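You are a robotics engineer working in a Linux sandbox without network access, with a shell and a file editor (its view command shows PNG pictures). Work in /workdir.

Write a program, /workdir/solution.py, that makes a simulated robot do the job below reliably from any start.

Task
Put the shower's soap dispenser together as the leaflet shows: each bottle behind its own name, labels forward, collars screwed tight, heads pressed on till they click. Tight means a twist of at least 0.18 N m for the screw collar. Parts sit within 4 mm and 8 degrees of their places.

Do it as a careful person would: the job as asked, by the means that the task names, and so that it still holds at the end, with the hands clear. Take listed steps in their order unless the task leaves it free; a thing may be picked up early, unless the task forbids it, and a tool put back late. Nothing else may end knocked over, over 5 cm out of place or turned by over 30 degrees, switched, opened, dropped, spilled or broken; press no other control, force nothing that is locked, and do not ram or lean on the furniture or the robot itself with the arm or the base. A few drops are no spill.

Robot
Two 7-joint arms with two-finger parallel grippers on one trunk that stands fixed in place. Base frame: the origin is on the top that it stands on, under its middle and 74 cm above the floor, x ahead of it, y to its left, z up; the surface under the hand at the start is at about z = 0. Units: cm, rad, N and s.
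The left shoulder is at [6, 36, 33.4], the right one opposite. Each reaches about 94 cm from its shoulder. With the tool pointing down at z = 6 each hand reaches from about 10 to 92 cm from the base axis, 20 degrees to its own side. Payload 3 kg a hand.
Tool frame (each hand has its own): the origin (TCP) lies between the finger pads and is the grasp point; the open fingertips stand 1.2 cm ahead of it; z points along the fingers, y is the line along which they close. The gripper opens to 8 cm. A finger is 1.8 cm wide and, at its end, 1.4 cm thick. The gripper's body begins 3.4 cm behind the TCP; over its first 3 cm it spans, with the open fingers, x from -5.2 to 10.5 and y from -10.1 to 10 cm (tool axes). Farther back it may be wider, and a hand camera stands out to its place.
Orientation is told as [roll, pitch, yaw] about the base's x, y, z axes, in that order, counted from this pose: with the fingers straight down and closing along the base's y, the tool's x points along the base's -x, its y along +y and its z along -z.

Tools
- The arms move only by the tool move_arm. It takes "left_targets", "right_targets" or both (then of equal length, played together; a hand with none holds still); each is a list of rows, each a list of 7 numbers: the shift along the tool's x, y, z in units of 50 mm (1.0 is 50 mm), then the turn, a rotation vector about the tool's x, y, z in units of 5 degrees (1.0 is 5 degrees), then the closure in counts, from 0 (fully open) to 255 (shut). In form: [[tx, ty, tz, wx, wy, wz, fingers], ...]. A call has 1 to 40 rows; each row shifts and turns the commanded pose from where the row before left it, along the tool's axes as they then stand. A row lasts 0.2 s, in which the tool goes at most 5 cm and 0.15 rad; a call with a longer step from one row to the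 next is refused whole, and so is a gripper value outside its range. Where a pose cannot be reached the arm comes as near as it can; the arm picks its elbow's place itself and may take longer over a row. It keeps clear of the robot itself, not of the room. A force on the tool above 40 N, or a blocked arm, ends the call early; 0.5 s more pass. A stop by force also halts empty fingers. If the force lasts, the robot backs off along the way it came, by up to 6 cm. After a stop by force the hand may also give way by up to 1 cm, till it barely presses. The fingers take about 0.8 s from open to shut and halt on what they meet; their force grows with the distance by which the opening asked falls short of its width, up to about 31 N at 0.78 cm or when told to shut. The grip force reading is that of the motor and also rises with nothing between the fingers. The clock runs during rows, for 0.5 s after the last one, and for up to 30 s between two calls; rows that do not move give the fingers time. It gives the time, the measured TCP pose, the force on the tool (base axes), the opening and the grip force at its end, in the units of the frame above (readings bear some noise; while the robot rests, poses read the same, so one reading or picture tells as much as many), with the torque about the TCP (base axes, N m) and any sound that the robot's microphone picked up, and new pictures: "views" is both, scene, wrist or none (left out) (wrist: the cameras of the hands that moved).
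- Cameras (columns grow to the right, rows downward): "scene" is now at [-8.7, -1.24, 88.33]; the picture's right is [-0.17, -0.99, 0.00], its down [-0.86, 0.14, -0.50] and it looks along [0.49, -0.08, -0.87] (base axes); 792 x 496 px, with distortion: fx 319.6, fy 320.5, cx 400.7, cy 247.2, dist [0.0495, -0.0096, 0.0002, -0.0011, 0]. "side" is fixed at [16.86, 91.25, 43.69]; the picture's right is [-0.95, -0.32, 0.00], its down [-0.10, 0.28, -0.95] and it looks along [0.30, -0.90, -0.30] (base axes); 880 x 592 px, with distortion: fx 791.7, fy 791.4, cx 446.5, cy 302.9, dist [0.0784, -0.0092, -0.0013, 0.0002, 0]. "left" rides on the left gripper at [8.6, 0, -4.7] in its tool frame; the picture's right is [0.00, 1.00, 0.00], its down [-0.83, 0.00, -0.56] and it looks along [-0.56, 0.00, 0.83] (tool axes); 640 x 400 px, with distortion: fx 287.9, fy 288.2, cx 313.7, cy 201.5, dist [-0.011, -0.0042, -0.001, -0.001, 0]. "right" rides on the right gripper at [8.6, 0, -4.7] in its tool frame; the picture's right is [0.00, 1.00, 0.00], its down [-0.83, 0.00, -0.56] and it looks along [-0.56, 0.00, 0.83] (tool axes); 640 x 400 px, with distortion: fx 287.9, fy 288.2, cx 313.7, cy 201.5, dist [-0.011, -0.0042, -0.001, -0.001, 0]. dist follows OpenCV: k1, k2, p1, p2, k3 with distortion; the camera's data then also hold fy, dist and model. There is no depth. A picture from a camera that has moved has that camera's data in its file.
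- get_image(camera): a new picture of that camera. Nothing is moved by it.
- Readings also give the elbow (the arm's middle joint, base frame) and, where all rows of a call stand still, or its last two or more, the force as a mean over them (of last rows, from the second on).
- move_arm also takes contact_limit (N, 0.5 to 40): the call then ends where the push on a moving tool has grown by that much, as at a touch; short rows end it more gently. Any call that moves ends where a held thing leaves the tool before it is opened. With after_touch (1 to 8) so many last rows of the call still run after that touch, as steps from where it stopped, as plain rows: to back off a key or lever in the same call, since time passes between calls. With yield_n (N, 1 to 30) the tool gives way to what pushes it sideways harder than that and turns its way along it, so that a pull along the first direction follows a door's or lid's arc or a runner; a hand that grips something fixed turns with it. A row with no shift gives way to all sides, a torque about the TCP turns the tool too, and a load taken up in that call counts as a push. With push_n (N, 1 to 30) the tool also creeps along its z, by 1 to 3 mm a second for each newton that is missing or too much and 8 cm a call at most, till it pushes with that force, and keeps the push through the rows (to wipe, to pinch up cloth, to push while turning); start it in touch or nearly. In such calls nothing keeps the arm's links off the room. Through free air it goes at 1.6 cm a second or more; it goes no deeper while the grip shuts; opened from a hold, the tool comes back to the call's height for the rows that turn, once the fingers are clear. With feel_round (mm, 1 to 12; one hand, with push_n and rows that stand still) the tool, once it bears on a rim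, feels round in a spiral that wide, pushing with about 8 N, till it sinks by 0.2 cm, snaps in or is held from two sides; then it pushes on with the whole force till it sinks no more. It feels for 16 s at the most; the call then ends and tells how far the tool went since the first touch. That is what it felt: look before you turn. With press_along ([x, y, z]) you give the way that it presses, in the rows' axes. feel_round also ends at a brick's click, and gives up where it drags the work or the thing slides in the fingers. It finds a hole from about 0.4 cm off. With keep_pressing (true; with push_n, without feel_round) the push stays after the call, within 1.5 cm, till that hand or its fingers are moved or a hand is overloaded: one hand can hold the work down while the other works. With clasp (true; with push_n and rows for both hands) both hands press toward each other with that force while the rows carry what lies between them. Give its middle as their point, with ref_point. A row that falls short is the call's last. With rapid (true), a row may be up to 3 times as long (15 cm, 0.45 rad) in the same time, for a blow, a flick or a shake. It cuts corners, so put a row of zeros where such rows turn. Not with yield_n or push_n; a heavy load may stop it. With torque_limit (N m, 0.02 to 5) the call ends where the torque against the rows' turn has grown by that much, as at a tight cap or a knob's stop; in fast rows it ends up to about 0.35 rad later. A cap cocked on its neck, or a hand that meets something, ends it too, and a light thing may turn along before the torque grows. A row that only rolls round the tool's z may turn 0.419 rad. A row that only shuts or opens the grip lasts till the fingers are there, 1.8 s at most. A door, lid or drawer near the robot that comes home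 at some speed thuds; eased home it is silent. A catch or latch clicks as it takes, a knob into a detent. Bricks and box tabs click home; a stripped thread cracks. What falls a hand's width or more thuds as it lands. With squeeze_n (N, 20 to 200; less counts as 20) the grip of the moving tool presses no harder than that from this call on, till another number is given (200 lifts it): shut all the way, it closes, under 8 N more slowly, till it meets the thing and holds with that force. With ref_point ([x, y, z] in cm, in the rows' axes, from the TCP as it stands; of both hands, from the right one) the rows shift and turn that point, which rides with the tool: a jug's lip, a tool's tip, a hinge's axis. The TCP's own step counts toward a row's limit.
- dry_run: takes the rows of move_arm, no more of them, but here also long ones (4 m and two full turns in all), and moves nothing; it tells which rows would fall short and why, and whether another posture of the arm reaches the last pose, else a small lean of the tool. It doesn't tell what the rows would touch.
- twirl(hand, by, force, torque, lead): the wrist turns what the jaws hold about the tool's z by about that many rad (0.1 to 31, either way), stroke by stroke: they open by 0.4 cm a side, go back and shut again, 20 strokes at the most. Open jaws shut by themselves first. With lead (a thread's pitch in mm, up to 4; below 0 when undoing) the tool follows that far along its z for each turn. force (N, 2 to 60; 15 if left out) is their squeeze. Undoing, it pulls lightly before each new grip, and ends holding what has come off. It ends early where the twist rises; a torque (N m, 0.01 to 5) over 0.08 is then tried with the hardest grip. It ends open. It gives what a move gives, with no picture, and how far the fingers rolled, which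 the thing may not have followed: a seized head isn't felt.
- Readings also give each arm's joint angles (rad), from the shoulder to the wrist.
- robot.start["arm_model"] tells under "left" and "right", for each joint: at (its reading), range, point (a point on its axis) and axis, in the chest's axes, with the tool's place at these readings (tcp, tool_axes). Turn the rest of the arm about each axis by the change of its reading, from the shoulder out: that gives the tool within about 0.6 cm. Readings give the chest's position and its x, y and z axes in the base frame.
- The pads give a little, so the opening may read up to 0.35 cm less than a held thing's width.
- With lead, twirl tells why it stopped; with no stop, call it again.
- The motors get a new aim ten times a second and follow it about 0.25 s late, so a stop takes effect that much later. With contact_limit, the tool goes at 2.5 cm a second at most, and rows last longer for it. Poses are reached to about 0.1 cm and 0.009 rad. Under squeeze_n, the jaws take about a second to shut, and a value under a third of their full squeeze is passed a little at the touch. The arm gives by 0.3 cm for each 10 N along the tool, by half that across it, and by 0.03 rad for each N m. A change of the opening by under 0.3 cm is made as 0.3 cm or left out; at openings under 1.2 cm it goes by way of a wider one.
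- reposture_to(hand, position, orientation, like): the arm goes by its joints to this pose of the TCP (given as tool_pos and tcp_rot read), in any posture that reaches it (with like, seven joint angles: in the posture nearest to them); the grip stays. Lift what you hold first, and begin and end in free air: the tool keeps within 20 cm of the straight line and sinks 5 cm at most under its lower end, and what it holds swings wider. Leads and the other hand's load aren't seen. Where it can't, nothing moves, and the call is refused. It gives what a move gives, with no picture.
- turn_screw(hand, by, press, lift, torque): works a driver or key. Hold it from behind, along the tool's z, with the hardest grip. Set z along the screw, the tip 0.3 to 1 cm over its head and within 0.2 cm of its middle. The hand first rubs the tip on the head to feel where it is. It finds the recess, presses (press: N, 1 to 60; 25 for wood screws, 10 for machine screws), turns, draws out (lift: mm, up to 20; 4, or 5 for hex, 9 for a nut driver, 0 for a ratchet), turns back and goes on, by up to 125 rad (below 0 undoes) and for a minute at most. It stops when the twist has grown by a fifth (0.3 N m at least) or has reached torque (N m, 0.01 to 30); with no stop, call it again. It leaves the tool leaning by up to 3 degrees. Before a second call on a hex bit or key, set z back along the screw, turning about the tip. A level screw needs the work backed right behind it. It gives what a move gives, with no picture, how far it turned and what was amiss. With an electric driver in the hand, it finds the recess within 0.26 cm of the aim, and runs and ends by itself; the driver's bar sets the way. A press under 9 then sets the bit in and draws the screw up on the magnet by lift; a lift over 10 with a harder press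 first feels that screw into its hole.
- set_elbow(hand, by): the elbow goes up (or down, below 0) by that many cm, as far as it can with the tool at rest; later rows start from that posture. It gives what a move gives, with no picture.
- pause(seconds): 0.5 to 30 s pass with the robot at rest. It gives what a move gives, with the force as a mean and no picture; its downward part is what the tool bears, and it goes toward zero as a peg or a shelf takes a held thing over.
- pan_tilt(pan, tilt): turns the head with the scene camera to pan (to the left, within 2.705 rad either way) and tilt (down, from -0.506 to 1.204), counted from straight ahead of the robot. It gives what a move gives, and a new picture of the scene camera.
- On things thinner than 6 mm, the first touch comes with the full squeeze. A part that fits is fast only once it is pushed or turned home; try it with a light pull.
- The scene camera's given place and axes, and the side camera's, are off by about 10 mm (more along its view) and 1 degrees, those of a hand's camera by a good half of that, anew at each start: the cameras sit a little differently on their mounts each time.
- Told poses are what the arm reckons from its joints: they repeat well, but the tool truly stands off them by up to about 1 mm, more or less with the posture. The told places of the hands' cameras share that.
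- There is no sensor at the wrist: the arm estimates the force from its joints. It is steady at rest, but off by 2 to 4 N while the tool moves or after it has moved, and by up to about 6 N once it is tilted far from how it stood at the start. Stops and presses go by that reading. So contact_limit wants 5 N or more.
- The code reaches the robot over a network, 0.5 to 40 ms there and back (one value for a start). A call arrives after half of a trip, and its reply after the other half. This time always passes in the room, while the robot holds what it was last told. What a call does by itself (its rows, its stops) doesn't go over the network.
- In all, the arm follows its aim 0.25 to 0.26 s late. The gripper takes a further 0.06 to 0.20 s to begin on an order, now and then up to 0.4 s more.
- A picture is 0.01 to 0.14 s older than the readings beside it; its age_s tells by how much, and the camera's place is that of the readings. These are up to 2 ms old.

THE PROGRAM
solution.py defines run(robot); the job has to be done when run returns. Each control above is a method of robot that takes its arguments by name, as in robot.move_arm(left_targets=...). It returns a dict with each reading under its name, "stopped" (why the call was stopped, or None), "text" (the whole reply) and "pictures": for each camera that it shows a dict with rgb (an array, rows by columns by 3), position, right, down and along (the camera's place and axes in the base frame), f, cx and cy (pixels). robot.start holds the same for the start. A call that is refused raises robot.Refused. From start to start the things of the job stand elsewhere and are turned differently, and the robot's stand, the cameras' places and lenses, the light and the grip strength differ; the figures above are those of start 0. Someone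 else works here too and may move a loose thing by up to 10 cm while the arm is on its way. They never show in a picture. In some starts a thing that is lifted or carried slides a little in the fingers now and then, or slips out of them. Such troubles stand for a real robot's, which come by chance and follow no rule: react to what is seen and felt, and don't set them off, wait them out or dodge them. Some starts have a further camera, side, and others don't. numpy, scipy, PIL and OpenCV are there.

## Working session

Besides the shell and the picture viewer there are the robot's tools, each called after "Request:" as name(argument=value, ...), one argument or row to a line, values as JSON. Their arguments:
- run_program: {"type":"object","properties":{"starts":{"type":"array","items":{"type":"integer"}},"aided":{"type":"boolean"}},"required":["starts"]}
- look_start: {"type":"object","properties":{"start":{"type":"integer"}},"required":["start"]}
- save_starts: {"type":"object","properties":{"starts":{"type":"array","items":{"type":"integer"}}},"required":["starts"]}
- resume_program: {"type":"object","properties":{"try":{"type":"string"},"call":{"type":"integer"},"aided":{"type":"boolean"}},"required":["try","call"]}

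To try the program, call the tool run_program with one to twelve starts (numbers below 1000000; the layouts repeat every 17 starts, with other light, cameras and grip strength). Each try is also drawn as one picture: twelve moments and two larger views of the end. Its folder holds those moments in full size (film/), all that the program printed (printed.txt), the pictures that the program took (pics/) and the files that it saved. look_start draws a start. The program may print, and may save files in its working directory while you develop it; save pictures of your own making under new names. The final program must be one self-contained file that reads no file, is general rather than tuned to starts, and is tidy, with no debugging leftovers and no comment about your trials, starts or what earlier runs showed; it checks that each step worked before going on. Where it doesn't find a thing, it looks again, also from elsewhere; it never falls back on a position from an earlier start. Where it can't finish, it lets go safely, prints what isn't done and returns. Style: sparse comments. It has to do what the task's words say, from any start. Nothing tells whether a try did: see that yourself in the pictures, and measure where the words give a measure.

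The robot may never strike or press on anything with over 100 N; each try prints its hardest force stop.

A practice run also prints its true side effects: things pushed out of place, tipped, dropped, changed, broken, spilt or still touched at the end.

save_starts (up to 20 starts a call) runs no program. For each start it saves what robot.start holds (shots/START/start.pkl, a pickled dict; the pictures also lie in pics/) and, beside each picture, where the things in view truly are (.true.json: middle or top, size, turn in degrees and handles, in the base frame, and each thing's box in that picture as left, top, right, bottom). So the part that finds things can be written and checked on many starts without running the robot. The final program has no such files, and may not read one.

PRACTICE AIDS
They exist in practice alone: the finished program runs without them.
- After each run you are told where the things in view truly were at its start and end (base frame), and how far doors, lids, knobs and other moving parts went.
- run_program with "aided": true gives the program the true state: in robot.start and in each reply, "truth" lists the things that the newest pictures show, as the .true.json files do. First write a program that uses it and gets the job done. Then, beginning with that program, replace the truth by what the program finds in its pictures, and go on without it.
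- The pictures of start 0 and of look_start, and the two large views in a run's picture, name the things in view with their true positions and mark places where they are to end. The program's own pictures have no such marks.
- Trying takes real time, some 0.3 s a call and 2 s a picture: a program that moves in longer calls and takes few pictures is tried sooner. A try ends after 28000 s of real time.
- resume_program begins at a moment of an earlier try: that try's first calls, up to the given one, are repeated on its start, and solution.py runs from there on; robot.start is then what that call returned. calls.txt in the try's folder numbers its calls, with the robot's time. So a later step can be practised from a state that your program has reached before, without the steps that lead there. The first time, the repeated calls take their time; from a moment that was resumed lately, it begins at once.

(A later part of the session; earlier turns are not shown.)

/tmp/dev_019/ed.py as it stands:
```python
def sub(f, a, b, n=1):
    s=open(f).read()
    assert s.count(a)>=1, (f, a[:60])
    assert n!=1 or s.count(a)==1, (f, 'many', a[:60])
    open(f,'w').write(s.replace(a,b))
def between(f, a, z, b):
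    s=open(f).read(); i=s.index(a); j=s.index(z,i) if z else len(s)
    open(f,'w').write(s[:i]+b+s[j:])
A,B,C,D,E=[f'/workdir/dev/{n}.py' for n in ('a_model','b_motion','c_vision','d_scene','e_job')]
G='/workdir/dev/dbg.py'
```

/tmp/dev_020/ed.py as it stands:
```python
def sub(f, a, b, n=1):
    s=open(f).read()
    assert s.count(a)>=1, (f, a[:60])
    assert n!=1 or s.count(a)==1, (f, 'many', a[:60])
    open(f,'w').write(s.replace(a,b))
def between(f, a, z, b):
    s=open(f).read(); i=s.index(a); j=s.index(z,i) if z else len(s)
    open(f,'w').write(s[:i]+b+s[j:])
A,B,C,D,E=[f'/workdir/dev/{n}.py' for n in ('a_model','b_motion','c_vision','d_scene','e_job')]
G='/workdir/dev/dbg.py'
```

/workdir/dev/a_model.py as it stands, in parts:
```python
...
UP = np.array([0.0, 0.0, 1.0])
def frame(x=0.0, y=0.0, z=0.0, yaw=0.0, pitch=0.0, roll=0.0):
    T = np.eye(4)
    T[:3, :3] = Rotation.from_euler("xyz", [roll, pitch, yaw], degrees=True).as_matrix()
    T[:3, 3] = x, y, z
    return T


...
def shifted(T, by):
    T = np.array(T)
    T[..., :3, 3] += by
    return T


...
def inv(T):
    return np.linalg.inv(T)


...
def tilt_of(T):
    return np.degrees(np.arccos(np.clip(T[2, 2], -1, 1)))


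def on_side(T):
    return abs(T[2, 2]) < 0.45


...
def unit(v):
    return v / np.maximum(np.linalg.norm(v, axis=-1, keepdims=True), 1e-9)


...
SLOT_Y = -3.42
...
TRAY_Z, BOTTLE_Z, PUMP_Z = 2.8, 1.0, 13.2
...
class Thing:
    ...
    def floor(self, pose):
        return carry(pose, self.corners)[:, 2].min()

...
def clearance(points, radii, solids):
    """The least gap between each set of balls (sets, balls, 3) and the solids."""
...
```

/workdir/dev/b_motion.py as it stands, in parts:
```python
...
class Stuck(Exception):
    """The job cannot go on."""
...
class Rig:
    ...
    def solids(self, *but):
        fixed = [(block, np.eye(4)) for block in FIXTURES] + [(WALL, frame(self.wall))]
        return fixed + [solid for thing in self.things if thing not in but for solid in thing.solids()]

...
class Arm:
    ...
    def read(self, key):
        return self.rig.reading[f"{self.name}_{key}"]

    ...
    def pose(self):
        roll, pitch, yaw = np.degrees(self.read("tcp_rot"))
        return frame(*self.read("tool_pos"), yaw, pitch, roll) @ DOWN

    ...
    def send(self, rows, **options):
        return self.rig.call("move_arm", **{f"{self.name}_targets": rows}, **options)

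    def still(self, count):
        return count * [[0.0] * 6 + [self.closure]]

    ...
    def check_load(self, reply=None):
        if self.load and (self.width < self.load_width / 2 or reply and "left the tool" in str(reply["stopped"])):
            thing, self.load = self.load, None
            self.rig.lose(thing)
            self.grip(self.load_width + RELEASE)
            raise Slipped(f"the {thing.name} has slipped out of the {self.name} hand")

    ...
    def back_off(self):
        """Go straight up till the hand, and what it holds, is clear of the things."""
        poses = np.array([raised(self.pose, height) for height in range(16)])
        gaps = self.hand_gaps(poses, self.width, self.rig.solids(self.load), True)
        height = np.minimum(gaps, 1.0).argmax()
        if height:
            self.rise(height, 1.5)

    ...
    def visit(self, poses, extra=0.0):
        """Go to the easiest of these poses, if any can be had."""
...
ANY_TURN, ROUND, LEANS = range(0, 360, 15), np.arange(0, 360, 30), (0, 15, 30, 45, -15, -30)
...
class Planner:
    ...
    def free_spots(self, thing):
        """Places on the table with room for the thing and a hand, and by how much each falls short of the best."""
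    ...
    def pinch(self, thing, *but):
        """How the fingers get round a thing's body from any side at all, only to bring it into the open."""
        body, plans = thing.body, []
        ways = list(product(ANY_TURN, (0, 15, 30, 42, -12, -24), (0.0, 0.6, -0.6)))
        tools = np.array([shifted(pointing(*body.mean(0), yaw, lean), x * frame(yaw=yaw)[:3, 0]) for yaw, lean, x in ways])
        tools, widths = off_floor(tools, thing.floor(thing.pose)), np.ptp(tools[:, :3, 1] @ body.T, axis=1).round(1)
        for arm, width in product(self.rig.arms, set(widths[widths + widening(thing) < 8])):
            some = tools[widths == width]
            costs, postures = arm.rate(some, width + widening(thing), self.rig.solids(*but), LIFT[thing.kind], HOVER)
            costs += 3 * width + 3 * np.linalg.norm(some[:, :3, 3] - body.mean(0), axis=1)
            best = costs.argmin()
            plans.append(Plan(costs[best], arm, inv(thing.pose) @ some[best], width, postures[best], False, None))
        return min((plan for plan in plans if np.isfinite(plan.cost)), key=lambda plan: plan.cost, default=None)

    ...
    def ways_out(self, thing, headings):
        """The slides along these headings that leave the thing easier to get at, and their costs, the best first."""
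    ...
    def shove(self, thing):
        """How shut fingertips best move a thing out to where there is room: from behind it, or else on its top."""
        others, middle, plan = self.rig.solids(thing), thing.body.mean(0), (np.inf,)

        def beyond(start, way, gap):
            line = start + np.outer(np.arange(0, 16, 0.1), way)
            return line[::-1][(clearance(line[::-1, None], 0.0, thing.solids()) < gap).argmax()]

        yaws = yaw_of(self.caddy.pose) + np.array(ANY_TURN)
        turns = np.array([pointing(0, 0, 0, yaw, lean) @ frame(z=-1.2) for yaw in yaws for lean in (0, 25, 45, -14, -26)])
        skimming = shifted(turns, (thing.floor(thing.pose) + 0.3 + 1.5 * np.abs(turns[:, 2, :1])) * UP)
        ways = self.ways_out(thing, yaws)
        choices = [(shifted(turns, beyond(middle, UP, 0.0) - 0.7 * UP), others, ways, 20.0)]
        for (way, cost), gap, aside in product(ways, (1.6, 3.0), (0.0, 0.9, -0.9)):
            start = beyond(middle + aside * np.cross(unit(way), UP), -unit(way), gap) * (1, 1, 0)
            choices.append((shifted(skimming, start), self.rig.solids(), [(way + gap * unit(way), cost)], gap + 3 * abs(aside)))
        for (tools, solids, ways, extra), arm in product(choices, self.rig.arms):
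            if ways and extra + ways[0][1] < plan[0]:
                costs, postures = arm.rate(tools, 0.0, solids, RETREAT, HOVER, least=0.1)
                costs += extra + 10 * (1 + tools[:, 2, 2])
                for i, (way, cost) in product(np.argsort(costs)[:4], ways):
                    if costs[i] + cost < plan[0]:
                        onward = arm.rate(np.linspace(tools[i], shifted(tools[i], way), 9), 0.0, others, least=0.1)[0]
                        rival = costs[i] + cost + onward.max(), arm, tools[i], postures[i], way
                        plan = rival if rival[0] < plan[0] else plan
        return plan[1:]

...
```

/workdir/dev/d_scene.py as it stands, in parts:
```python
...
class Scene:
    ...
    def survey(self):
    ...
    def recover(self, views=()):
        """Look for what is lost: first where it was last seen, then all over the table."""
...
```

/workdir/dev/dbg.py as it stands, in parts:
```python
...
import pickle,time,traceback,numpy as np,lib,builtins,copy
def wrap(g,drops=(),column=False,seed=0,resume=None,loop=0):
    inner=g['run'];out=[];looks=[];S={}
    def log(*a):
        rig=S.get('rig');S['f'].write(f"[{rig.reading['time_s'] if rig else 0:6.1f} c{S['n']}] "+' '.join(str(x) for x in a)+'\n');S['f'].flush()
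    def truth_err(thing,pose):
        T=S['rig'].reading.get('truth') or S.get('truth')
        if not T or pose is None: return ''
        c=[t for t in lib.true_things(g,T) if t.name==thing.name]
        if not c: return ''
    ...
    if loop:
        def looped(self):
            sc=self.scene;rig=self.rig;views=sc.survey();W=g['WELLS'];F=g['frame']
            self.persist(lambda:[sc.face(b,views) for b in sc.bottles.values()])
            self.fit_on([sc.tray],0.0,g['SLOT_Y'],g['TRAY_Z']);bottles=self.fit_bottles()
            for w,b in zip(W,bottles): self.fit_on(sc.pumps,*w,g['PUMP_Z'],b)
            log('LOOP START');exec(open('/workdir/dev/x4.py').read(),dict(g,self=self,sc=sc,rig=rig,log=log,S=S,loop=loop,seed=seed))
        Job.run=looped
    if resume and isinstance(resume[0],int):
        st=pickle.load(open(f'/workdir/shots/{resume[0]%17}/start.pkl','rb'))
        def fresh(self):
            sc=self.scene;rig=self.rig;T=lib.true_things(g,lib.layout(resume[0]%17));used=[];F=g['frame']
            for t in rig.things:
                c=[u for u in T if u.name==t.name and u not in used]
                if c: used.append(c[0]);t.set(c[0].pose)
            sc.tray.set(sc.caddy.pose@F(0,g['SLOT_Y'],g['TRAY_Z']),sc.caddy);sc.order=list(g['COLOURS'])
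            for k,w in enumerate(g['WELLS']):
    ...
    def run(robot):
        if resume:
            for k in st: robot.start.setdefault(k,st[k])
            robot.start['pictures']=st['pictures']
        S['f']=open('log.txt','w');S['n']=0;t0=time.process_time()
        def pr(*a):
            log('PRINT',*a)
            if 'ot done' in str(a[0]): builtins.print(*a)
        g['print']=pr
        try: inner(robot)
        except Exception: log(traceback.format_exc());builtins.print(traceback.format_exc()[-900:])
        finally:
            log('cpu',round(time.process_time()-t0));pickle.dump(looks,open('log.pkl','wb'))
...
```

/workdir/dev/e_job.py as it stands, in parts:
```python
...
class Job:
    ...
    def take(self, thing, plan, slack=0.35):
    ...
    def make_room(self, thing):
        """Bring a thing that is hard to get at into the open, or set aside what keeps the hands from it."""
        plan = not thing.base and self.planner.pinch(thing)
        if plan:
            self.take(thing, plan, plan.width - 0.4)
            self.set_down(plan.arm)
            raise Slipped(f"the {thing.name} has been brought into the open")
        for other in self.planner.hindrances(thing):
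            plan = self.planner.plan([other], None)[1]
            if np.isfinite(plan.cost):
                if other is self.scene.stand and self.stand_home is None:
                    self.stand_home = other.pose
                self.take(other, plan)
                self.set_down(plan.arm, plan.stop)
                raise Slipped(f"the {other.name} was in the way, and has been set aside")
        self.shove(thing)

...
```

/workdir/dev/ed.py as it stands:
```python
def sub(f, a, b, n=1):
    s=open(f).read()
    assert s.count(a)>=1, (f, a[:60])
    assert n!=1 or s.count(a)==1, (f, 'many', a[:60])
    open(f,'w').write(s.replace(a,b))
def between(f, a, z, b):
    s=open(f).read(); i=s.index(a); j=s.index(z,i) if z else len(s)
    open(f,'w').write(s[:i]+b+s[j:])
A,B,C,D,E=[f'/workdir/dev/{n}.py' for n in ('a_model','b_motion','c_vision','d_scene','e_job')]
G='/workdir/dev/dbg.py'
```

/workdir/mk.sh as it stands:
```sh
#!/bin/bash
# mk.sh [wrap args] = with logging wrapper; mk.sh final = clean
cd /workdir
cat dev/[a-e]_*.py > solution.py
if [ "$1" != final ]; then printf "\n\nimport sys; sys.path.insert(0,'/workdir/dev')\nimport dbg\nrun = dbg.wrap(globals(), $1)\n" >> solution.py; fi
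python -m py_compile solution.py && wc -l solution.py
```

```bash
cd /workdir/dev && cat > /tmp/e8.py <<'EOF'
from ed import *
sub(B,'''        skimming = shifted(turns, (thing.floor(thing.pose) + 0.3 + 1.5 * np.abs(turns[:, 2, :1])) * UP)
        ways = self.ways_out(thing, yaws)
''','''        topple = thing.kind == "tray" and on_side(thing.pose)
        skimming = shifted(turns, (thing.floor(thing.pose) + (2.5 if topple else 0.3) + 1.5 * np.abs(turns[:, 2, :1])) * UP)
        ways = [(-3 * unit(thing.pose[:3, 2] * (1, 1, 0)), 0.0)] if topple else self.ways_out(thing, yaws)
''')
sub(B,'"""How shut fingertips best move a thing out to where there is room: from behind it, or else on its top."""',
 '"""How shut fingertips best move a thing to where there is room, or a tray back onto its floor: from behind or on top."""')
sub(E,'plan = not thing.base and self.planner.pinch(thing)','plan = self.planner.pinch(thing)')
sub(B,'''        """How the fingers get round a thing's body from any side at all, only to bring it into the open."""
''','''        """How the fingers get round a small thing's body from any side at all, only to bring it into the open."""
        if thing.kind not in ("collar", "head"):
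            return None
''')
sub(G,"resume=None,loop=0):","resume=None,loop=0,script=None):")
sub(G,"    if resume and isinstance(resume[0],int):","""    if script:
        def scripted(self):
            sc=self.scene;sc.survey();log('LOOP START');exec(open('/workdir/dev/'+script).read(),dict(g,self=self,sc=sc,rig=self.rig,log=log,S=S,seed=seed))
        Job.run=scripted
    if resume and isinstance(resume[0],int):""")
EOF
PYTHONPATH=. python /tmp/e8.py; cat > x6.py <<'EOF'
rng=np.random.default_rng(seed+int(100*abs(sc.caddy.pose[0,3])));t=sc.tray;home=t.pose
def true(): return [(u['centre'],u['yaw'],u['tilt']) for u in S['truth'] if 'tray' in u['name']]
def fetch():
    log('PRINT STATE',round(tilt_of(t.pose)),t.pose[:3,2].round(1),true())
    _,plan=self.planner.plan([t],sc.caddy.pose@frame(0,SLOT_Y,TRAY_Z))
    if not np.isfinite(plan.cost): self.make_room(t)
    self.take(t,plan);return plan.arm
def persist(step,*a):
    for _ in range(5):
        try: sc.recover();return step(*a)
        except Slipped as e:
            log('PRINT',e)
            for arm in rig.arms: arm.back_off()
    raise Stuck('again and again')
for trial in range(9):
    t.haunts=[t.pose];arm=persist(fetch);z=rng.uniform(9,24);roll=0 if trial<6 else rng.choice([-1,1])*80
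    z=14 if roll else z
    spots=[np.r_[s,0] for s,_ in self.planner.free_spots(t)]+[home[:3,3]]
    tools=np.array([frame(*s[:2],z-2.3,yaw)@frame(z=2.3,roll=roll)@frame(z=-2.3)@inv(t.place) for s in spots for yaw in ROUND])
    extra=np.array([-.3*min(clearance(np.r_[s[:2],2][None,None],0.0,rig.solids(t))[0],18)+.05*abs(s[1]) for s in spots for yaw in ROUND])
    if not arm.visit(tools,extra): log('PRINT no visit')
    log('PRINT DROP',t.pose[:3,3].round(1),'roll',roll,t.pose[:3,2].round(1))
    arm.send([[0]*6+[int(255*(1-(arm.load_width+(3 if roll else .6))/8))]]);arm.send(arm.still(3) if not roll else [[0,0,-.3,0,0,0,0]]*3);arm.send([[0]*6+[255]])
    try: arm.check_load()
    except Slipped: arm.back_off()
log('PRINT LOOP DONE')
EOF
cd ..; ./mk.sh "script='x6.py'"
```

```text
1912 solution.py
```

Request:
run_program(
  starts=[0,2,6,11],
  aided=true,
)

```text
start 0: the program ran to its end; ended at 140 s after 63 calls; force stops 0; side effects: none; picture: runs/056_start0/film.png
truly, at the start (base frame, cm): dispenser caddy middle [42.0, -4.3, 1.8], turned -81.0 degrees; drip tray middle [23.5, -9.1, 1.1], turned -56.0 degrees; green dispenser bottle middle [40.4, 29.0, 6.1], turned 90.0 degrees; dip pump middle [54.7, -25.4, 8.8], turned -110.0 degrees; orange dispenser bottle middle [30.8, 24.3, 6.1], turned -74.0 degrees; dip pump middle [52.6, -31.0, 8.8], turned -110.0 degrees; blue dispenser bottle middle [46.9, 15.7, 6.1], turned -105.0 degrees; dip pump middle [50.5, -36.6, 8.8], turned -110.0 degrees; screw collar middle [35.5, -23.5, 1.0], turned 98.0 degrees; pump head middle [23.3, -24.6, 1.1], turned -113.0 degrees; screw collar middle [35.1, -29.9, 1.0], turned 73.0 degrees; pump head middle [34.6, -36.5, 1.1], turned -100.0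 degrees; screw collar middle [41.5, -40.3, 1.0], turned 88.0 degrees; pump head middle [25.3, -38.2, 1.1], turned -62.0 degrees; pump stand middle [52.6, -31.0, 6.1], turned -110.0 degrees; leaflet middle [68.0, 25.6, 13.3], turned -88.0 degrees
truly, at the end (base frame, cm): dispenser caddy middle [42.0, -4.3, 1.8], turned -81.0 degrees; drip tray middle [22.1, -9.0, 1.1], turned -56.0 degrees; green dispenser bottle middle [40.4, 29.0, 6.1], turned 90.0 degrees; dip pump middle [54.7, -25.4, 8.8], turned -110.0 degrees; orange dispenser bottle middle [30.8, 24.3, 6.1], turned -74.0 degrees; dip pump middle [52.6, -31.0, 8.8], turned -110.0 degrees; blue dispenser bottle middle [46.9, 15.7, 6.1], turned -105.0 degrees; dip pump middle [50.5, -36.6, 8.8], turned -110.0 degrees; screw collar middle [35.5, -23.5, 1.0], turned 98.0 degrees; pump head middle [23.3, -24.6, 1.1], turned -113.0 degrees; screw collar middle [35.1, -29.9, 1.0], turned 73.0 degrees; pump head middle [34.6, -36.5, 1.1], turned -100.0 degrees; screw collar middle [41.5, -40.3, 1.0], turned 88.0 degrees; pump head middle [25.3, -38.2, 1.1], turned -62.0 degrees; pump stand middle [52.6, -31.0, 6.1], turned -110.0 degrees
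ng is self.leaflet else 1.0) for pose in guesses]
            ~~~~~~~~~~^^^^^^^^^^^^^^^^^^^^^^^^^^^^^^^^^^^^^^^^^^^^^^^^^^^^^^^^^^^
  File "solution.py", line 1249, in place
    return fit(thing, views, solids, guess, (play, play, 0, 0, 0, swing * min(play, 1)))
  File "/workdir/dev/dbg.py", line 45, in fit2
    r=fit(thing,views,solids,guess,doubt,pivot)
  File "solution.py", line 1066, in fit
    pivot = thing.pivot(guess) if pivot is None else pivot
            ~~~~~~~~~~~^^^^^^^
  File "solution.py", line 229, in pivot
    return frame(*(carry(pose, self.shape[0].pose[:3, 3]) if tilt_of(pose) > 1 else pose[:3, 3]))
                                                             ~~~~~~~^^^^^^
  File "solution.py", line 67, in tilt_of
    return np.degrees(np.arccos(np.clip(T[2, 2], -1, 1)))
                                        ~^^^^^^
TypeError: 'NoneType' object is not subscriptable

start 2: the program ran to its end; ended at 152 s after 66 calls; force stops 0; side effects: none; picture: runs/056_start2/film.png
truly, at the start (base frame, cm): dispenser caddy middle [46.0, -17.8, 1.8], turned 177.0 degrees; drip tray middle [19.0, -18.7, 1.1], turned 26.0 degrees; green dispenser bottle middle [44.7, 18.5, 6.1], turned -61.0 degrees; dip pump middle [46.0, -40.2, 8.8], turned -81.0 degrees; orange dispenser bottle middle [27.0, -3.0, 6.1], turned 32.0 degrees; dip pump middle [47.0, -46.2, 8.8], turned -81.0 degrees; blue dispenser bottle middle [31.5, 11.8, 6.1], turned 172.0 degrees; dip pump middle [47.9, -52.1, 8.8], turned -81.0 degrees; screw collar middle [33.1, -32.2, 1.0], turned 90.0 degrees; pump head middle [22.9, -33.6, 1.1], turned -64.0 degrees; screw collar middle [39.0, -31.5, 1.0], turned 75.0 degrees; pump head middle [25.9, -41.4, 1.1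], turned 91.0 degrees; screw collar middle [34.0, -49.9, 1.0], turned 81.0 degrees; pump head middle [33.5, -43.4, 1.1], turned -72.0 degrees; pump stand middle [47.0, -46.2, 6.1], turned -81.0 degrees; leaflet middle [62.8, 15.9, 13.3], turned -100.0 degrees
truly, at the end (base frame, cm): dispenser caddy middle [46.0, -17.8, 1.8], turned 177.0 degrees; drip tray middle [19.7, -19.3, 1.1], turned 61.0 degrees; green dispenser bottle middle [44.7, 18.5, 6.1], turned -61.0 degrees; dip pump middle [46.0, -40.2, 8.8], turned -81.0 degrees; orange dispenser bottle middle [27.0, -3.0, 6.1], turned 32.0 degrees; dip pump middle [47.0, -46.2, 8.8], turned -81.0 degrees; blue dispenser bottle middle [31.5, 11.8, 6.1], turned 172.0 degrees; dip pump middle [47.9, -52.1, 8.8], turned -81.0 degrees; screw collar middle [33.1, -32.2, 1.0], turned 90.0 degrees; pump head middle [22.9, -33.6, 1.1], turned -64.0 degrees; screw collar middle [39.0, -31.5, 1.0], turned 75.0 degrees; pump head middle [25.9, -41.4, 1.1], turned 91.0 degrees; screw collar middle [34.0, -49.9, 1.0], turned 81.0 degrees; pump head middle [33.5, -43.4, 1.1], turned -72.0 degrees
ng is self.leaflet else 1.0) for pose in guesses]
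            ~~~~~~~~~~^^^^^^^^^^^^^^^^^^^^^^^^^^^^^^^^^^^^^^^^^^^^^^^^^^^^^^^^^^^
  File "solution.py", line 1249, in place
    return fit(thing, views, solids, guess, (play, play, 0, 0, 0, swing * min(play, 1)))
  File "/workdir/dev/dbg.py", line 45, in fit2
    r=fit(thing,views,solids,guess,doubt,pivot)
  File "solution.py", line 1066, in fit
    pivot = thing.pivot(guess) if pivot is None else pivot
            ~~~~~~~~~~~^^^^^^^
  File "solution.py", line 229, in pivot
    return frame(*(carry(pose, self.shape[0].pose[:3, 3]) if tilt_of(pose) > 1 else pose[:3, 3]))
                                                             ~~~~~~~^^^^^^
  File "solution.py", line 67, in tilt_of
    return np.degrees(np.arccos(np.clip(T[2, 2], -1, 1)))
                                        ~^^^^^^
TypeError: 'NoneType' object is not subscriptable

start 6: the program ran to its end; ended at 149 s after 69 calls; force stops 0; side effects: none; picture: runs/056_start6/film.png
truly, at the start (base frame, cm): dispenser caddy middle [47.1, -8.7, 1.8], turned -91.0 degrees; drip tray middle [27.8, -12.8, 1.1], turned -115.0 degrees; green dispenser bottle middle [49.0, 17.8, 6.1], turned 107.0 degrees; dip pump middle [45.4, -33.4, 8.8], turned -60.0 degrees; orange dispenser bottle middle [27.1, 12.4, 6.1], turned -88.0 degrees; dip pump middle [48.3, -38.6, 8.8], turned -60.0 degrees; blue dispenser bottle middle [33.5, 4.7, 6.1], turned 173.0 degrees; dip pump middle [51.3, -43.8, 8.8], turned -60.0 degrees; screw collar middle [32.3, -28.5, 1.0], turned 94.0 degrees; pump head middle [22.0, -25.8, 1.1], turned -87.0 degrees; screw collar middle [34.9, -36.7, 1.0], turned 78.0 degrees; pump head middle [25.2, -30.8, 1.1], turned -63.0 degrees; screw collar middle [33.2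, -45.4, 1.0], turned 109.0 degrees; pump head middle [26.7, -41.5, 1.1], turned -105.0 degrees; leaflet middle [69.1, 12.9, 13.3], turned -93.0 degrees; pump stand middle [48.3, -38.6, 6.1], turned -60.0 degrees
truly, at the end (base frame, cm): dispenser caddy middle [47.1, -8.7, 1.8], turned -91.0 degrees; drip tray middle [27.3, -11.6, 1.1], turned -126.0 degrees; green dispenser bottle middle [49.0, 17.8, 6.1], turned 107.0 degrees; dip pump middle [45.4, -33.4, 8.8], turned -60.0 degrees; orange dispenser bottle middle [27.1, 12.4, 6.1], turned -88.0 degrees; dip pump middle [48.3, -38.6, 8.8], turned -60.0 degrees; blue dispenser bottle middle [33.5, 4.7, 6.1], turned 173.0 degrees; dip pump middle [51.3, -43.8, 8.8], turned -60.0 degrees; screw collar middle [32.3, -28.5, 1.0], turned 94.0 degrees; pump head middle [22.0, -25.8, 1.1], turned -87.0 degrees; screw collar middle [34.9, -36.7, 1.0], turned 78.0 degrees; pump head middle [25.2, -30.8, 1.1], turned -63.0 degrees; screw collar middle [33.2, -45.4, 1.0], turned 109.0 degrees; pump head middle [26.7, -41.5, 1.1], turned -105.0 degrees; pump stand middle [48.3, -38.6, 6.1], turned -60.0 degrees
ng is self.leaflet else 1.0) for pose in guesses]
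            ~~~~~~~~~~^^^^^^^^^^^^^^^^^^^^^^^^^^^^^^^^^^^^^^^^^^^^^^^^^^^^^^^^^^^
  File "solution.py", line 1249, in place
    return fit(thing, views, solids, guess, (play, play, 0, 0, 0, swing * min(play, 1)))
  File "/workdir/dev/dbg.py", line 45, in fit2
    r=fit(thing,views,solids,guess,doubt,pivot)
  File "solution.py", line 1066, in fit
    pivot = thing.pivot(guess) if pivot is None else pivot
            ~~~~~~~~~~~^^^^^^^
  File "solution.py", line 229, in pivot
    return frame(*(carry(pose, self.shape[0].pose[:3, 3]) if tilt_of(pose) > 1 else pose[:3, 3]))
                                                             ~~~~~~~^^^^^^
  File "solution.py", line 67, in tilt_of
    return np.degrees(np.arccos(np.clip(T[2, 2], -1, 1)))
                                        ~^^^^^^
TypeError: 'NoneType' object is not subscriptable

start 11: the program ran to its end; ended at 157 s after 72 calls; force stops 0; side effects: none; picture: runs/056_start11/film.png
truly, at the start (base frame, cm): dispenser caddy middle [58.9, -14.2, 1.8], turned 179.0 degrees; drip tray middle [24.0, -9.6, 1.1], turned -127.0 degrees; green dispenser bottle middle [44.9, 18.8, 6.1], turned -10.0 degrees; dip pump middle [47.5, -31.3, 8.8], turned -93.0 degrees; orange dispenser bottle middle [33.2, 7.7, 6.1], turned -35.0 degrees; dip pump middle [47.2, -37.3, 8.8], turned -93.0 degrees; blue dispenser bottle middle [51.2, -1.4, 6.1], turned -60.0 degrees; dip pump middle [47.0, -43.3, 8.8], turned -93.0 degrees; screw collar middle [33.4, -25.5, 1.0], turned 102.0 degrees; pump head middle [20.3, -23.3, 1.1], turned -117.0 degrees; screw collar middle [37.9, -35.3, 1.0], turned 167.0 degrees; pump head middle [12.9, -23.1, 1.1], turned -115.0 degrees; screw collar middle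 [39.0, -44.6, 1.0], turned 91.0 degrees; pump head middle [23.2, -39.6, 1.1], turned -150.0 degrees; pump stand middle [47.2, -37.3, 6.1], turned -93.0 degrees; leaflet middle [62.1, 25.7, 13.3], turned -86.0 degrees
truly, at the end (base frame, cm): dispenser caddy middle [58.9, -14.2, 1.8], turned 179.0 degrees; drip tray middle [34.1, -9.0, 1.1], turned -120.0 degrees; green dispenser bottle middle [44.9, 18.8, 6.1], turned -10.0 degrees; dip pump middle [47.5, -31.3, 8.8], turned -93.0 degrees; orange dispenser bottle middle [33.2, 7.7, 6.1], turned -35.0 degrees; dip pump middle [47.2, -37.3, 8.8], turned -93.0 degrees; blue dispenser bottle middle [51.2, -1.4, 6.1], turned -60.0 degrees; dip pump middle [47.0, -43.3, 8.8], turned -93.0 degrees; screw collar middle [33.4, -25.5, 1.0], turned 102.0 degrees; pump head middle [20.3, -23.3, 1.1], turned -117.0 degrees; screw collar middle [37.9, -35.3, 1.0], turned 167.0 degrees; pump head middle [12.9, -23.1, 1.1], turned -115.0 degrees; screw collar middle [39.0, -44.6, 1.0], turned 91.0 degrees; pump head middle [23.2, -39.6, 1.1], turned -150.0 degrees; pump stand middle [47.2, -37.3, 6.1], turned -93.0 degrees
ng is self.leaflet else 1.0) for pose in guesses]
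            ~~~~~~~~~~^^^^^^^^^^^^^^^^^^^^^^^^^^^^^^^^^^^^^^^^^^^^^^^^^^^^^^^^^^^
  File "solution.py", line 1249, in place
    return fit(thing, views, solids, guess, (play, play, 0, 0, 0, swing * min(play, 1)))
  File "/workdir/dev/dbg.py", line 45, in fit2
    r=fit(thing,views,solids,guess,doubt,pivot)
  File "solution.py", line 1066, in fit
    pivot = thing.pivot(guess) if pivot is None else pivot
            ~~~~~~~~~~~^^^^^^^
  File "solution.py", line 229, in pivot
    return frame(*(carry(pose, self.shape[0].pose[:3, 3]) if tilt_of(pose) > 1 else pose[:3, 3]))
                                                             ~~~~~~~^^^^^^
  File "solution.py", line 67, in tilt_of
    return np.degrees(np.arccos(np.clip(T[2, 2], -1, 1)))
                                        ~^^^^^^
TypeError: 'NoneType' object is not subscriptable
```

```bash
cd /workdir && sed -i 's/t.haunts=\[t.pose\];arm=persist(fetch)/t.haunts=[home];arm=persist(fetch)/' dev/x6.py && sed -i 's/traceback.format_exc()\[-900:\]/traceback.format_exc()[-200:]/' dev/dbg.py && ./mk.sh "script='x6.py'"
```

```text
1912 solution.py
```

Request:
run_program(
  starts=[0,2,6,11],
  aided=true,
)

```text
start 0: the program ran to its end; ended at 774 s after 383 calls; force stops 0; side effects: pump tray was dropped, not set down; picture: runs/057_start0/film.png
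truly, at the start (base frame, cm): dispenser caddy middle [42.0, -4.3, 1.8], turned -81.0 degrees; drip tray middle [23.5, -9.1, 1.1], turned -56.0 degrees; green dispenser bottle middle [40.4, 29.0, 6.1], turned 90.0 degrees; dip pump middle [54.7, -25.4, 8.8], turned -110.0 degrees; orange dispenser bottle middle [30.8, 24.3, 6.1], turned -74.0 degrees; dip pump middle [52.6, -31.0, 8.8], turned -110.0 degrees; blue dispenser bottle middle [46.9, 15.7, 6.1], turned -105.0 degrees; dip pump middle [50.5, -36.6, 8.8], turned -110.0 degrees; screw collar middle [35.5, -23.5, 1.0], turned 98.0 degrees; pump head middle [23.3, -24.6, 1.1], turned -113.0 degrees; screw collar middle [35.1, -29.9, 1.0], turned 73.0 degrees; pump head middle [34.6, -36.5, 1.1], turned -100.0 degrees; screw collar middle [41.5, -40.3, 1.0], turned 88.0 degrees; pump head middle [25.3, -38.2, 1.1], turned -62.0 degrees; pump stand middle [52.6, -31.0, 6.1], turned -110.0 degrees; leaflet middle [68.0, 25.6, 13.3], turned -88.0 degrees
truly, at the end (base frame, cm): dispenser caddy middle [42.0, -4.3, 1.8], turned -81.0 degrees; drip tray middle [18.1, 6.7, 1.1], turned -157.0 degrees; green dispenser bottle middle [40.4, 29.0, 6.1], turned 90.0 degrees; dip pump middle [54.7, -25.4, 8.8], turned -110.0 degrees; orange dispenser bottle middle [30.8, 24.3, 6.1], turned -74.0 degrees; dip pump middle [52.6, -31.0, 8.8], turned -110.0 degrees; blue dispenser bottle middle [46.9, 15.7, 6.1], turned -105.0 degrees; dip pump middle [50.5, -36.6, 8.8], turned -110.0 degrees; screw collar middle [35.5, -23.5, 1.0], turned 98.0 degrees; pump head middle [23.3, -24.6, 1.1], turned -113.0 degrees; screw collar middle [35.1, -29.9, 1.0], turned 73.0 degrees; pump head middle [34.6, -36.5, 1.1], turned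 -100.0 degrees; screw collar middle [41.5, -40.3, 1.0], turned 88.0 degrees; pump head middle [25.3, -38.2, 1.1], turned -62.0 degrees

start 2: the program ran to its end; ended at 1170 s after 556 calls; force stops 0; side effects: pump tray was dropped, not set down; picture: runs/057_start2/film.png
truly, at the start (base frame, cm): dispenser caddy middle [46.0, -17.8, 1.8], turned 177.0 degrees; drip tray middle [19.0, -18.7, 1.1], turned 26.0 degrees; green dispenser bottle middle [44.7, 18.5, 6.1], turned -61.0 degrees; dip pump middle [46.0, -40.2, 8.8], turned -81.0 degrees; orange dispenser bottle middle [27.0, -3.0, 6.1], turned 32.0 degrees; dip pump middle [47.0, -46.2, 8.8], turned -81.0 degrees; blue dispenser bottle middle [31.5, 11.8, 6.1], turned 172.0 degrees; dip pump middle [47.9, -52.1, 8.8], turned -81.0 degrees; screw collar middle [33.1, -32.2, 1.0], turned 90.0 degrees; pump head middle [22.9, -33.6, 1.1], turned -64.0 degrees; screw collar middle [39.0, -31.5, 1.0], turned 75.0 degrees; pump head middle [25.9, -41.4, 1.1], turned 91.0 degrees; screw collar middle [34.0, -49.9, 1.0], turned 81.0 degrees; pump head middle [33.5, -43.4, 1.1], turned -72.0 degrees; pump stand middle [47.0, -46.2, 6.1], turned -81.0 degrees; leaflet middle [62.8, 15.9, 13.3], turned -100.0 degrees
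truly, at the end (base frame, cm): dispenser caddy middle [46.0, -17.8, 1.8], turned 177.0 degrees; drip tray middle [25.5, 27.6, 1.1], turned -37.0 degrees; green dispenser bottle middle [44.7, 18.5, 6.1], turned -61.0 degrees; dip pump middle [46.0, -40.2, 8.8], turned -81.0 degrees; orange dispenser bottle middle [27.0, -3.0, 6.1], turned 32.0 degrees; dip pump middle [47.0, -46.2, 8.8], turned -81.0 degrees; blue dispenser bottle middle [31.5, 11.8, 6.1], turned 172.0 degrees; dip pump middle [47.9, -52.1, 8.8], turned -81.0 degrees; screw collar middle [33.1, -32.2, 1.0], turned 90.0 degrees; pump head middle [22.9, -33.6, 1.1], turned -64.0 degrees; screw collar middle [39.0, -31.5, 1.0], turned 75.0 degrees; pump head middle [25.9, -41.4, 1.1], turned 91.0 degrees; screw collar middle [34.0, -49.9, 1.0], turned 81.0 degrees; pump head middle [33.5, -43.4, 1.1], turned -72.0 degrees

start 6: the program ran to its end; ended at 958 s after 465 calls; force stops 0; side effects: pump tray was dropped, not set down; picture: runs/057_start6/film.png
truly, at the start (base frame, cm): dispenser caddy middle [47.1, -8.7, 1.8], turned -91.0 degrees; drip tray middle [27.8, -12.8, 1.1], turned -115.0 degrees; green dispenser bottle middle [49.0, 17.8, 6.1], turned 107.0 degrees; dip pump middle [45.4, -33.4, 8.8], turned -60.0 degrees; orange dispenser bottle middle [27.1, 12.4, 6.1], turned -88.0 degrees; dip pump middle [48.3, -38.6, 8.8], turned -60.0 degrees; blue dispenser bottle middle [33.5, 4.7, 6.1], turned 173.0 degrees; dip pump middle [51.3, -43.8, 8.8], turned -60.0 degrees; screw collar middle [32.3, -28.5, 1.0], turned 94.0 degrees; pump head middle [22.0, -25.8, 1.1], turned -87.0 degrees; screw collar middle [34.9, -36.7, 1.0], turned 78.0 degrees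; pump head middle [25.2, -30.8, 1.1], turned -63.0 degrees; screw collar middle [33.2, -45.4, 1.0], turned 109.0 degrees; pump head middle [26.7, -41.5, 1.1], turned -105.0 degrees; leaflet middle [69.1, 12.9, 13.3], turned -93.0 degrees; pump stand middle [48.3, -38.6, 6.1], turned -60.0 degrees
truly, at the end (base frame, cm): dispenser caddy middle [47.1, -8.7, 1.8], turned -91.0 degrees; drip tray middle [23.1, 34.1, 1.1], turned -114.0 degrees; green dispenser bottle middle [49.0, 17.8, 6.1], turned 107.0 degrees; dip pump middle [45.4, -33.4, 8.8], turned -60.0 degrees; orange dispenser bottle middle [27.1, 12.4, 6.1], turned -88.0 degrees; dip pump middle [48.3, -38.6, 8.8], turned -60.0 degrees; blue dispenser bottle middle [33.5, 4.7, 6.1], turned 173.0 degrees; dip pump middle [51.3, -43.8, 8.8], turned -60.0 degrees; screw collar middle [32.3, -28.5, 1.0], turned 94.0 degrees; pump head middle [22.0, -25.8, 1.1], turned -87.0 degrees; screw collar middle [34.9, -36.7, 1.0], turned 78.0 degrees; pump head middle [25.2, -30.8, 1.1], turned -63.0 degrees; screw collar middle [33.2, -45.4, 1.0], turned 109.0 degrees; pump head middle [26.7, -41.5, 1.1], turned -105.0 degrees

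start 11: the program ran to its end; ended at 446 s after 199 calls; force stops 0; side effects: none; picture: runs/057_start11/film.png
truly, at the start (base frame, cm): dispenser caddy middle [58.9, -14.2, 1.8], turned 179.0 degrees; drip tray middle [24.0, -9.6, 1.1], turned -127.0 degrees; green dispenser bottle middle [44.9, 18.8, 6.1], turned -10.0 degrees; dip pump middle [47.5, -31.3, 8.8], turned -93.0 degrees; orange dispenser bottle middle [33.2, 7.7, 6.1], turned -35.0 degrees; dip pump middle [47.2, -37.3, 8.8], turned -93.0 degrees; blue dispenser bottle middle [51.2, -1.4, 6.1], turned -60.0 degrees; dip pump middle [47.0, -43.3, 8.8], turned -93.0 degrees; screw collar middle [33.4, -25.5, 1.0], turned 102.0 degrees; pump head middle [20.3, -23.3, 1.1], turned -117.0 degrees; screw collar middle [37.9, -35.3, 1.0], turned 167.0 degrees; pump head middle [12.9, -23.1, 1.1], turned -115.0 degrees; screw collar middle [39.0, -44.6, 1.0], turned 91.0 degrees; pump head middle [23.2, -39.6, 1.1], turned -150.0 degrees; pump stand middle [47.2, -37.3, 6.1], turned -93.0 degrees; leaflet middle [62.1, 25.7, 13.3], turned -86.0 degrees
truly, at the end (base frame, cm): dispenser caddy middle [58.9, -14.2, 1.8], turned 179.0 degrees; drip tray middle [34.0, -9.1, 1.1], turned -120.0 degrees; green dispenser bottle middle [44.9, 18.8, 6.1], turned -10.0 degrees; dip pump middle [47.5, -31.3, 8.8], turned -93.0 degrees; orange dispenser bottle middle [33.2, 7.7, 6.1], turned -35.0 degrees; dip pump middle [47.2, -37.3, 8.8], turned -93.0 degrees; blue dispenser bottle middle [33.9, -8.9, 8.2], turned -61.0 degrees; dip pump middle [47.0, -43.3, 8.8], turned -93.0 degrees; screw collar middle [33.4, -25.5, 1.0], turned 102.0 degrees; pump head middle [20.3,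 -23.3, 1.1], turned -117.0 degrees; screw collar middle [37.9, -35.3, 1.0], turned 167.0 degrees; pump head middle [12.9, -23.1, 1.1], turned -115.0 degrees; screw collar middle [39.0, -44.6, 1.0], turned 91.0 degrees; pump head middle [23.2, -39.6, 1.1], turned -150.0 degrees
Not done: finding the things; the blue bottle is nowhere to be seen
```

```bash
cd /workdir; for s in 0 2 6 11; do echo "== $s"; sed -n '/LOOP START/,$p' runs/057_start$s/log.txt | grep -E "PRINT|passed its|Error|> shove" | grep -v "has slipped out" | sed 's/^\[[^]]*\] //;s/PRINT //' | uniq | cut -c1-120 | head -44; done
```

```text
== 0
STATE 0 [0. 0. 1.] [([23.5, -9.1, 1.1], -56.0, 0)]
DROP [22.  -8.9 20.8] roll 0 [0. 0. 1.]
STATE 90 [-0.9 -0.5  0. ] [([22.1, -9.1, 1.1], -60.0, 0)]
> shove tray [23.  -8.7  1.9]
no hand could take the tray from where it was
STATE 0 [0. 0. 1.] [([22.1, -9.1, 1.1], -60.0, 0)]
DROP [22.  -8.9 14.7] roll 0 [-0. -0.  1.]
STATE 2 [-0. -0.  1.] [([22.3, -9.0, 1.1], -59.0, 0)]
DROP [22.  -9.  15.8] roll 0 [-0. -0.  1.]
STATE 0 [0. 0. 1.] [([21.8, -9.2, 1.1], -58.0, 0)]
DROP [22.  -9.  17.9] roll 0 [-0. -0.  1.]
STATE 90 [-0.9 -0.5  0. ] [([22.2, -9.2, 1.1], -60.0, 0)]
> shove tray [23.1 -8.7  1.9]
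no hand could take the tray from where it was
STATE 0 [0. 0. 1.] [([22.2, -9.2, 1.1], -60.0, 0)]
DROP [22.  -9.  21.4] roll 0 [-0. -0.  1.]
STATE 3 [-0.1 -0.   1. ] [([21.9, -9.0, 1.1], -62.0, 0)]
DROP [22.  -9.  14.8] roll 0 [0. 0. 1.]
STATE 90 [0.8 0.5 0. ] [([21.8, -9.1, 1.1], -59.0, 0)]
> shove tray [21.  -9.7  1.9]
no hand could take the tray from where it was
STATE 2 [-0. -0.  1.] [([21.8, -9.1, 1.1], -59.0, 0)]
DROP [20.8 -7.1 13.6] roll -80 [ 0.5 -0.9  0.2]
STATE 180 [ 0. -0. -1.] [([20.7, -3.8, 1.1], 49.0, 0)]
> shove tray [20.7 -3.7  1.8]
no hand could take the tray from where it was
STATE 0 [0. 0. 1.] [([18.3, -2.1, 1.1], 53.0, 0)]
DROP [21.  -7.  13.6] roll 80 [ 0.5 -0.9  0.2]
STATE 1 [-0.  0.  1.] [([21.2, -4.3, 1.1], 44.0, 0)]
DROP [20.8  5.  13.6] roll -80 [ 0.5 -0.9  0.2]
LOOP DONE
== 2
STATE 0 [0. 0. 1.] [([19.0, -18.7, 1.1], 26.0, 0)]
DROP [ 19.2 -19.1  13.4] roll 0 [-0.  0.  1.]
STATE 0 [0. 0. 1.] [([20.6, -20.6, 1.1], 71.0, 0)]
DROP [ 19.  -18.7  14.7] roll 0 [-0.  0.  1.]
STATE 180 [-0. -0. -1.] [([19.1, -18.9, 1.1], 60.0, 0)]
> shove tray [ 19.1 -19.1   1.7]
no hand could take the tray from where it was
STATE 0 [0. 0. 1.] [([23.8, -21.3, 1.1], 69.0, 0)]
DROP [ 19.  -18.8   9.7] roll 0 [ 0. -0.  1.]
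STATE 2 [ 0. -0.  1.] [([19.0, -18.8, 1.1], 59.0, 0)]
DROP [ 18.9 -18.7  21.7] roll 0 [ 0. -0.  1.]
STATE 0 [-0. -0.  1.] [([18.9, -18.4, 1.1], 62.0, 0)]
DROP [ 19.  -18.8  17.4] roll 0 [-0. -0.  1.]
STATE 179 [ 0. -0. -1.] [([19.2, -18.7, 1.1], 56.0, 0)]
> shove tray [ 21.4 -15.4   1.9]
no hand could take the tray from where it was
STATE 0 [0. 0. 1.] [([21.6, -22.2, 1.1], 40.0, 0)]
DROP [ 18.9 -18.7   6.8] roll 0 [ 0. -0.  1.]
STATE 0 [-0. -0.  1.] [([19.3, -19.0, 1.1], 26.0, 0)]
DROP [26.1 25.9 13.6] roll 80 [0.9 0.5 0.2]
STATE 178 [-0. -0. -1.] [([26.3, 26.1, 1.1], 137.0, 0)]
> shove tray [26.3 26.2  1.7]
no hand could take the tray from where it was
STATE 0 [0. 0. 1.] [([30.6, 32.4, 1.1], 144.0, 0)]
DROP [ 17.  -17.6  13.6] roll -80 [ 0.8 -0.5  0.2]
STATE 1 [0. 0. 1.] [([15.4, -15.6, 1.1], -101.0, 0)]
DROP [26.  25.8 13.6] roll 80 [0.9 0.5 0.2]
LOOP DONE
== 6
STATE 0 [0. 0. 1.] [([27.8, -12.8, 1.1], -115.0, 0)]
DROP [ 28.1 -12.   20.5] roll 0 [-0. -0.  1.]
STATE 90 [-0.9  0.5  0. ] [([25.4, -10.4, 1.9], -121.0, 90)]
> shove tray [ 26.4 -10.8   1.9]
no hand could take the tray from where it was
STATE 90 [-0.9  0.5  0. ] [([27.9, -11.8, 1.9], -122.0, 90)]
> shove tray [ 28.8 -12.3   1.9]
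no hand could take the tray from where it was
STATE 90 [-0.9  0.5  0. ] [([30.6, -13.5, 1.1], -122.0, 0)]
> shove tray [ 31.5 -14.    1.9]
no hand could take the tray from where it was
STATE 0 [0. 0. 1.] [([30.6, -13.5, 1.1], -122.0, 0)]
DROP [ 28.  -12.   10.5] roll 0 [-0. -0.  1.]
STATE 90 [ 0.9 -0.5  0. ] [([28.0, -11.9, 1.1], -120.0, 0)]
> shove tray [ 27.4 -10.8   1.9]
no hand could take the tray from where it was
STATE 179 [-0. -0. -1.] [([28.0, -11.9, 1.1], -120.0, 0)]
> shove tray [ 28.3 -11.7   1.9]
no hand could take the tray from where it was
STATE 0 [0. 0. 1.] [([29.7, -12.1, 1.1], -118.0, 0)]
DROP [ 28.  -12.   19.5] roll 0 [-0.  0.  1.]
STATE 179 [ 0. -0. -1.] [([28.6, -11.9, 1.1], -121.0, 0)]
> shove tray [ 28.6 -11.9   1.9]
no hand could take the tray from where it was
STATE 179 [ 0. -0. -1.] [([30.3, -10.5, 1.1], -119.0, 0)]
> shove tray [ 30.2 -10.6   1.9]
no hand could take the tray from where it was
STATE 0 [0. 0. 1.] [([31.0, -11.2, 1.1], -123.0, 0)]
DROP [ 28.  -12.    7.6] roll 0 [-0.  0.  1.]
STATE 0 [0. 0. 1.] [([28.1, -11.8, 1.1], -177.0, 0)]
DROP [ 28.  -12.   13.1] roll 0 [-0.  0.  1.]
STATE 0 [0. 0. 1.] [([28.1, -12.0, 1.1], 180.0, 0)]
DROP [ 28.1 -12.    8.6] roll 0 [-0.  0.  1.]
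STATE 0 [0. 0. 1.] [([28.1, -12.0, 1.1], 180.0, 0)]
DROP [26.1 28.9 13.5] roll -80 [0.9 0.5 0.2]
STATE 1 [ 0. -0.  1.] [([24.8, 26.9, 1.1], 90.0, 0)]
the right hand did not get where it was to go
DROP [28.  -9.8 13.6] roll -80 [ 0.  -1.   0.2]
STATE 178 [-0.  0. -1.] [([30.1, -7.6, 1.1], -165.0, 0)]
> shove tray [30.2 -7.4  1.7]
no hand could take the tray from where it was
STATE 1 [-0. -0.  1.] [([23.2, -11.4, 1.1], -165.0, 0)]
DROP [25.8 36.  13.6] roll 80 [ 1.  -0.   0.2]
LOOP DONE
== 11
STATE 0 [0. 0. 1.] [([24.0, -9.6, 1.1], -127.0, 0)]
DROP [34.  -8.9 20. ] roll 0 [-0.  0.  1.]
STATE 0 [0. 0. 1.] [([34.0, -9.0, 1.1], -121.0, 0)]
DROP [34.  -9.1 11.1] roll 0 [ 0. -0.  1.]
STATE 85 [-0.  -1.   0.1] [([34.0, -9.1, 1.1], -120.0, 0)]
the blue bottle was in the way, and has been set aside
Not done: finding the things; the blue bottle is nowhere to be seen
```

```bash
cd /workdir && cat dev/rep.py; sed -n '/LOOP START/,$p' runs/057_start11/log.txt | sed -n '/DROP \[34.  -9.1/,$p' | head -14 | cut -c1-200; grep -n "search\|FOUND\|examine" runs/057_start0/log.txt | sed -n '5,14p' | cut -c1-170
```

```text
"""rebuild a Job at a logged look"""
from show import *
np.set_printoptions(precision=2,suppress=True,linewidth=170)
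def state(run,n):
    v,T,e=look(run,n);s=int(run.split('start')[1])
    start=pickle.load(open(f'/workdir/shots/{s%17}/start.pkl','rb'));job=Job(Fake(start));rig=job.rig;rig.reading=e['reply']
    for t,(k,c,p,b) in zip(rig.things,e['things']): t.set(p)
    for t,(k,c,p,b) in zip(rig.things,e['things']):
        if b=='Thing': t.set(p,job.scene.stand if k=='pump' and p[2,3]<12.6 else job.caddy)
    return job,rig,e
def topmap(rig,th,box=(20,65,-25,20),S=10,extra=()):
    im=np.full(((box[1]-box[0])*S,(box[3]-box[2])*S,3),255,np.uint8)
    for t,sol in [(t,t.solids()) for t in rig.things]+[(None,extra)]:
        for b,T in sol:
            p=carry(T,b.corners);h=cv2.convexHull(np.c_[(box[3]-p[:,1])*S,(box[1]-p[:,0])*S].astype(np.int32))
            cv2.polylines(im,[h],True,(0,0,255) if t is th else (0,160,0) if t is None else (255-int(p[:,2].max()*13).__and__(255),80,0),1)
    return im
[ 188.9 c95] PRINT DROP [34.  -9.1 11.1] roll 0 [ 0. -0.  1.]
[ 190.3 c96]    move_arm left stopped: None heard: thud [35.53, -6.5, 13.49] [-0.3, 0.8, -1.2] 4.31
[ 192.6 c98] > lose tray [34.  -9.1 11.1]
[ 198.1 c102] > search 1 views ['tray'][('drip tray', [34.0, -9.1, 1.1], -120.0, 0)]
[ 198.1 c102]   FOUND tray centre [57.7 -6.7  1.9] tilt 87
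[ 198.1 c102] > examine tray [57.7 -5.6  1.9] tilt 87
[ 211.3 c108] > search 3 views ['tray'][('drip tray', [34.0, -9.1, 1.1], -120.0, 0)]
[ 217.6 c110] > search 2 views ['tray'][('drip tray', [34.0, -9.1, 1.1], -120.0, 0)]
[ 217.6 c110]   FOUND tray centre [34.1 -8.9  0. ] tilt 0
[ 217.6 c110] > examine tray [34.1 -8.9  0. ] tilt 0
[ 231.0 c116] > search 3 views ['tray'][('drip tray', [34.0, -9.1, 1.1], -120.0, 0)]
[ 239.2 c118] > search 2 views ['tray'][('drip tray', [34.0, -9.1, 1.1], -120.0, 0)]
[ 244.0 c121] > search 2 views ['tray'][('drip tray', [34.0, -9.1, 1.1], -120.0, 0)]
[ 248.6 c123] > search 2 views ['tray'][('drip tray', [34.0, -9.1, 1.1], -120.0, 0)]
14:[ 142.7 c62]   FOUND tray centre [22.3 -8.9  0. ] tilt 0
15:[ 142.7 c62] > examine tray [22.3 -8.9  0. ] tilt 0
16:[ 158.2 c68] > search 3 views ['tray'][('drip tray', [22.1, -9.1, 1.1], -60.0, 0)]
17:[ 158.2 c68]   FOUND tray centre [22.1 -9.3  1.9] tilt 90
23:[ 183.4 c77] > examine tray [26.2 -6.9  1.9] tilt 90
24:[ 197.2 c86] > search 3 views ['tray'][('drip tray', [22.1, -9.1, 1.1], -60.0, 0)]
25:[ 197.2 c86]   FOUND tray centre [22.1 -9.   0. ] tilt 0
33:[ 224.3 c105] > search 1 views ['tray'][('drip tray', [22.3, -9.0, 1.1], -59.0, 0)]
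34:[ 224.3 c105]   FOUND tray centre [44.2 -4.3  3.6] tilt 0
35:[ 224.3 c105] > examine tray [44.2 -4.3  3.6] tilt 0
```

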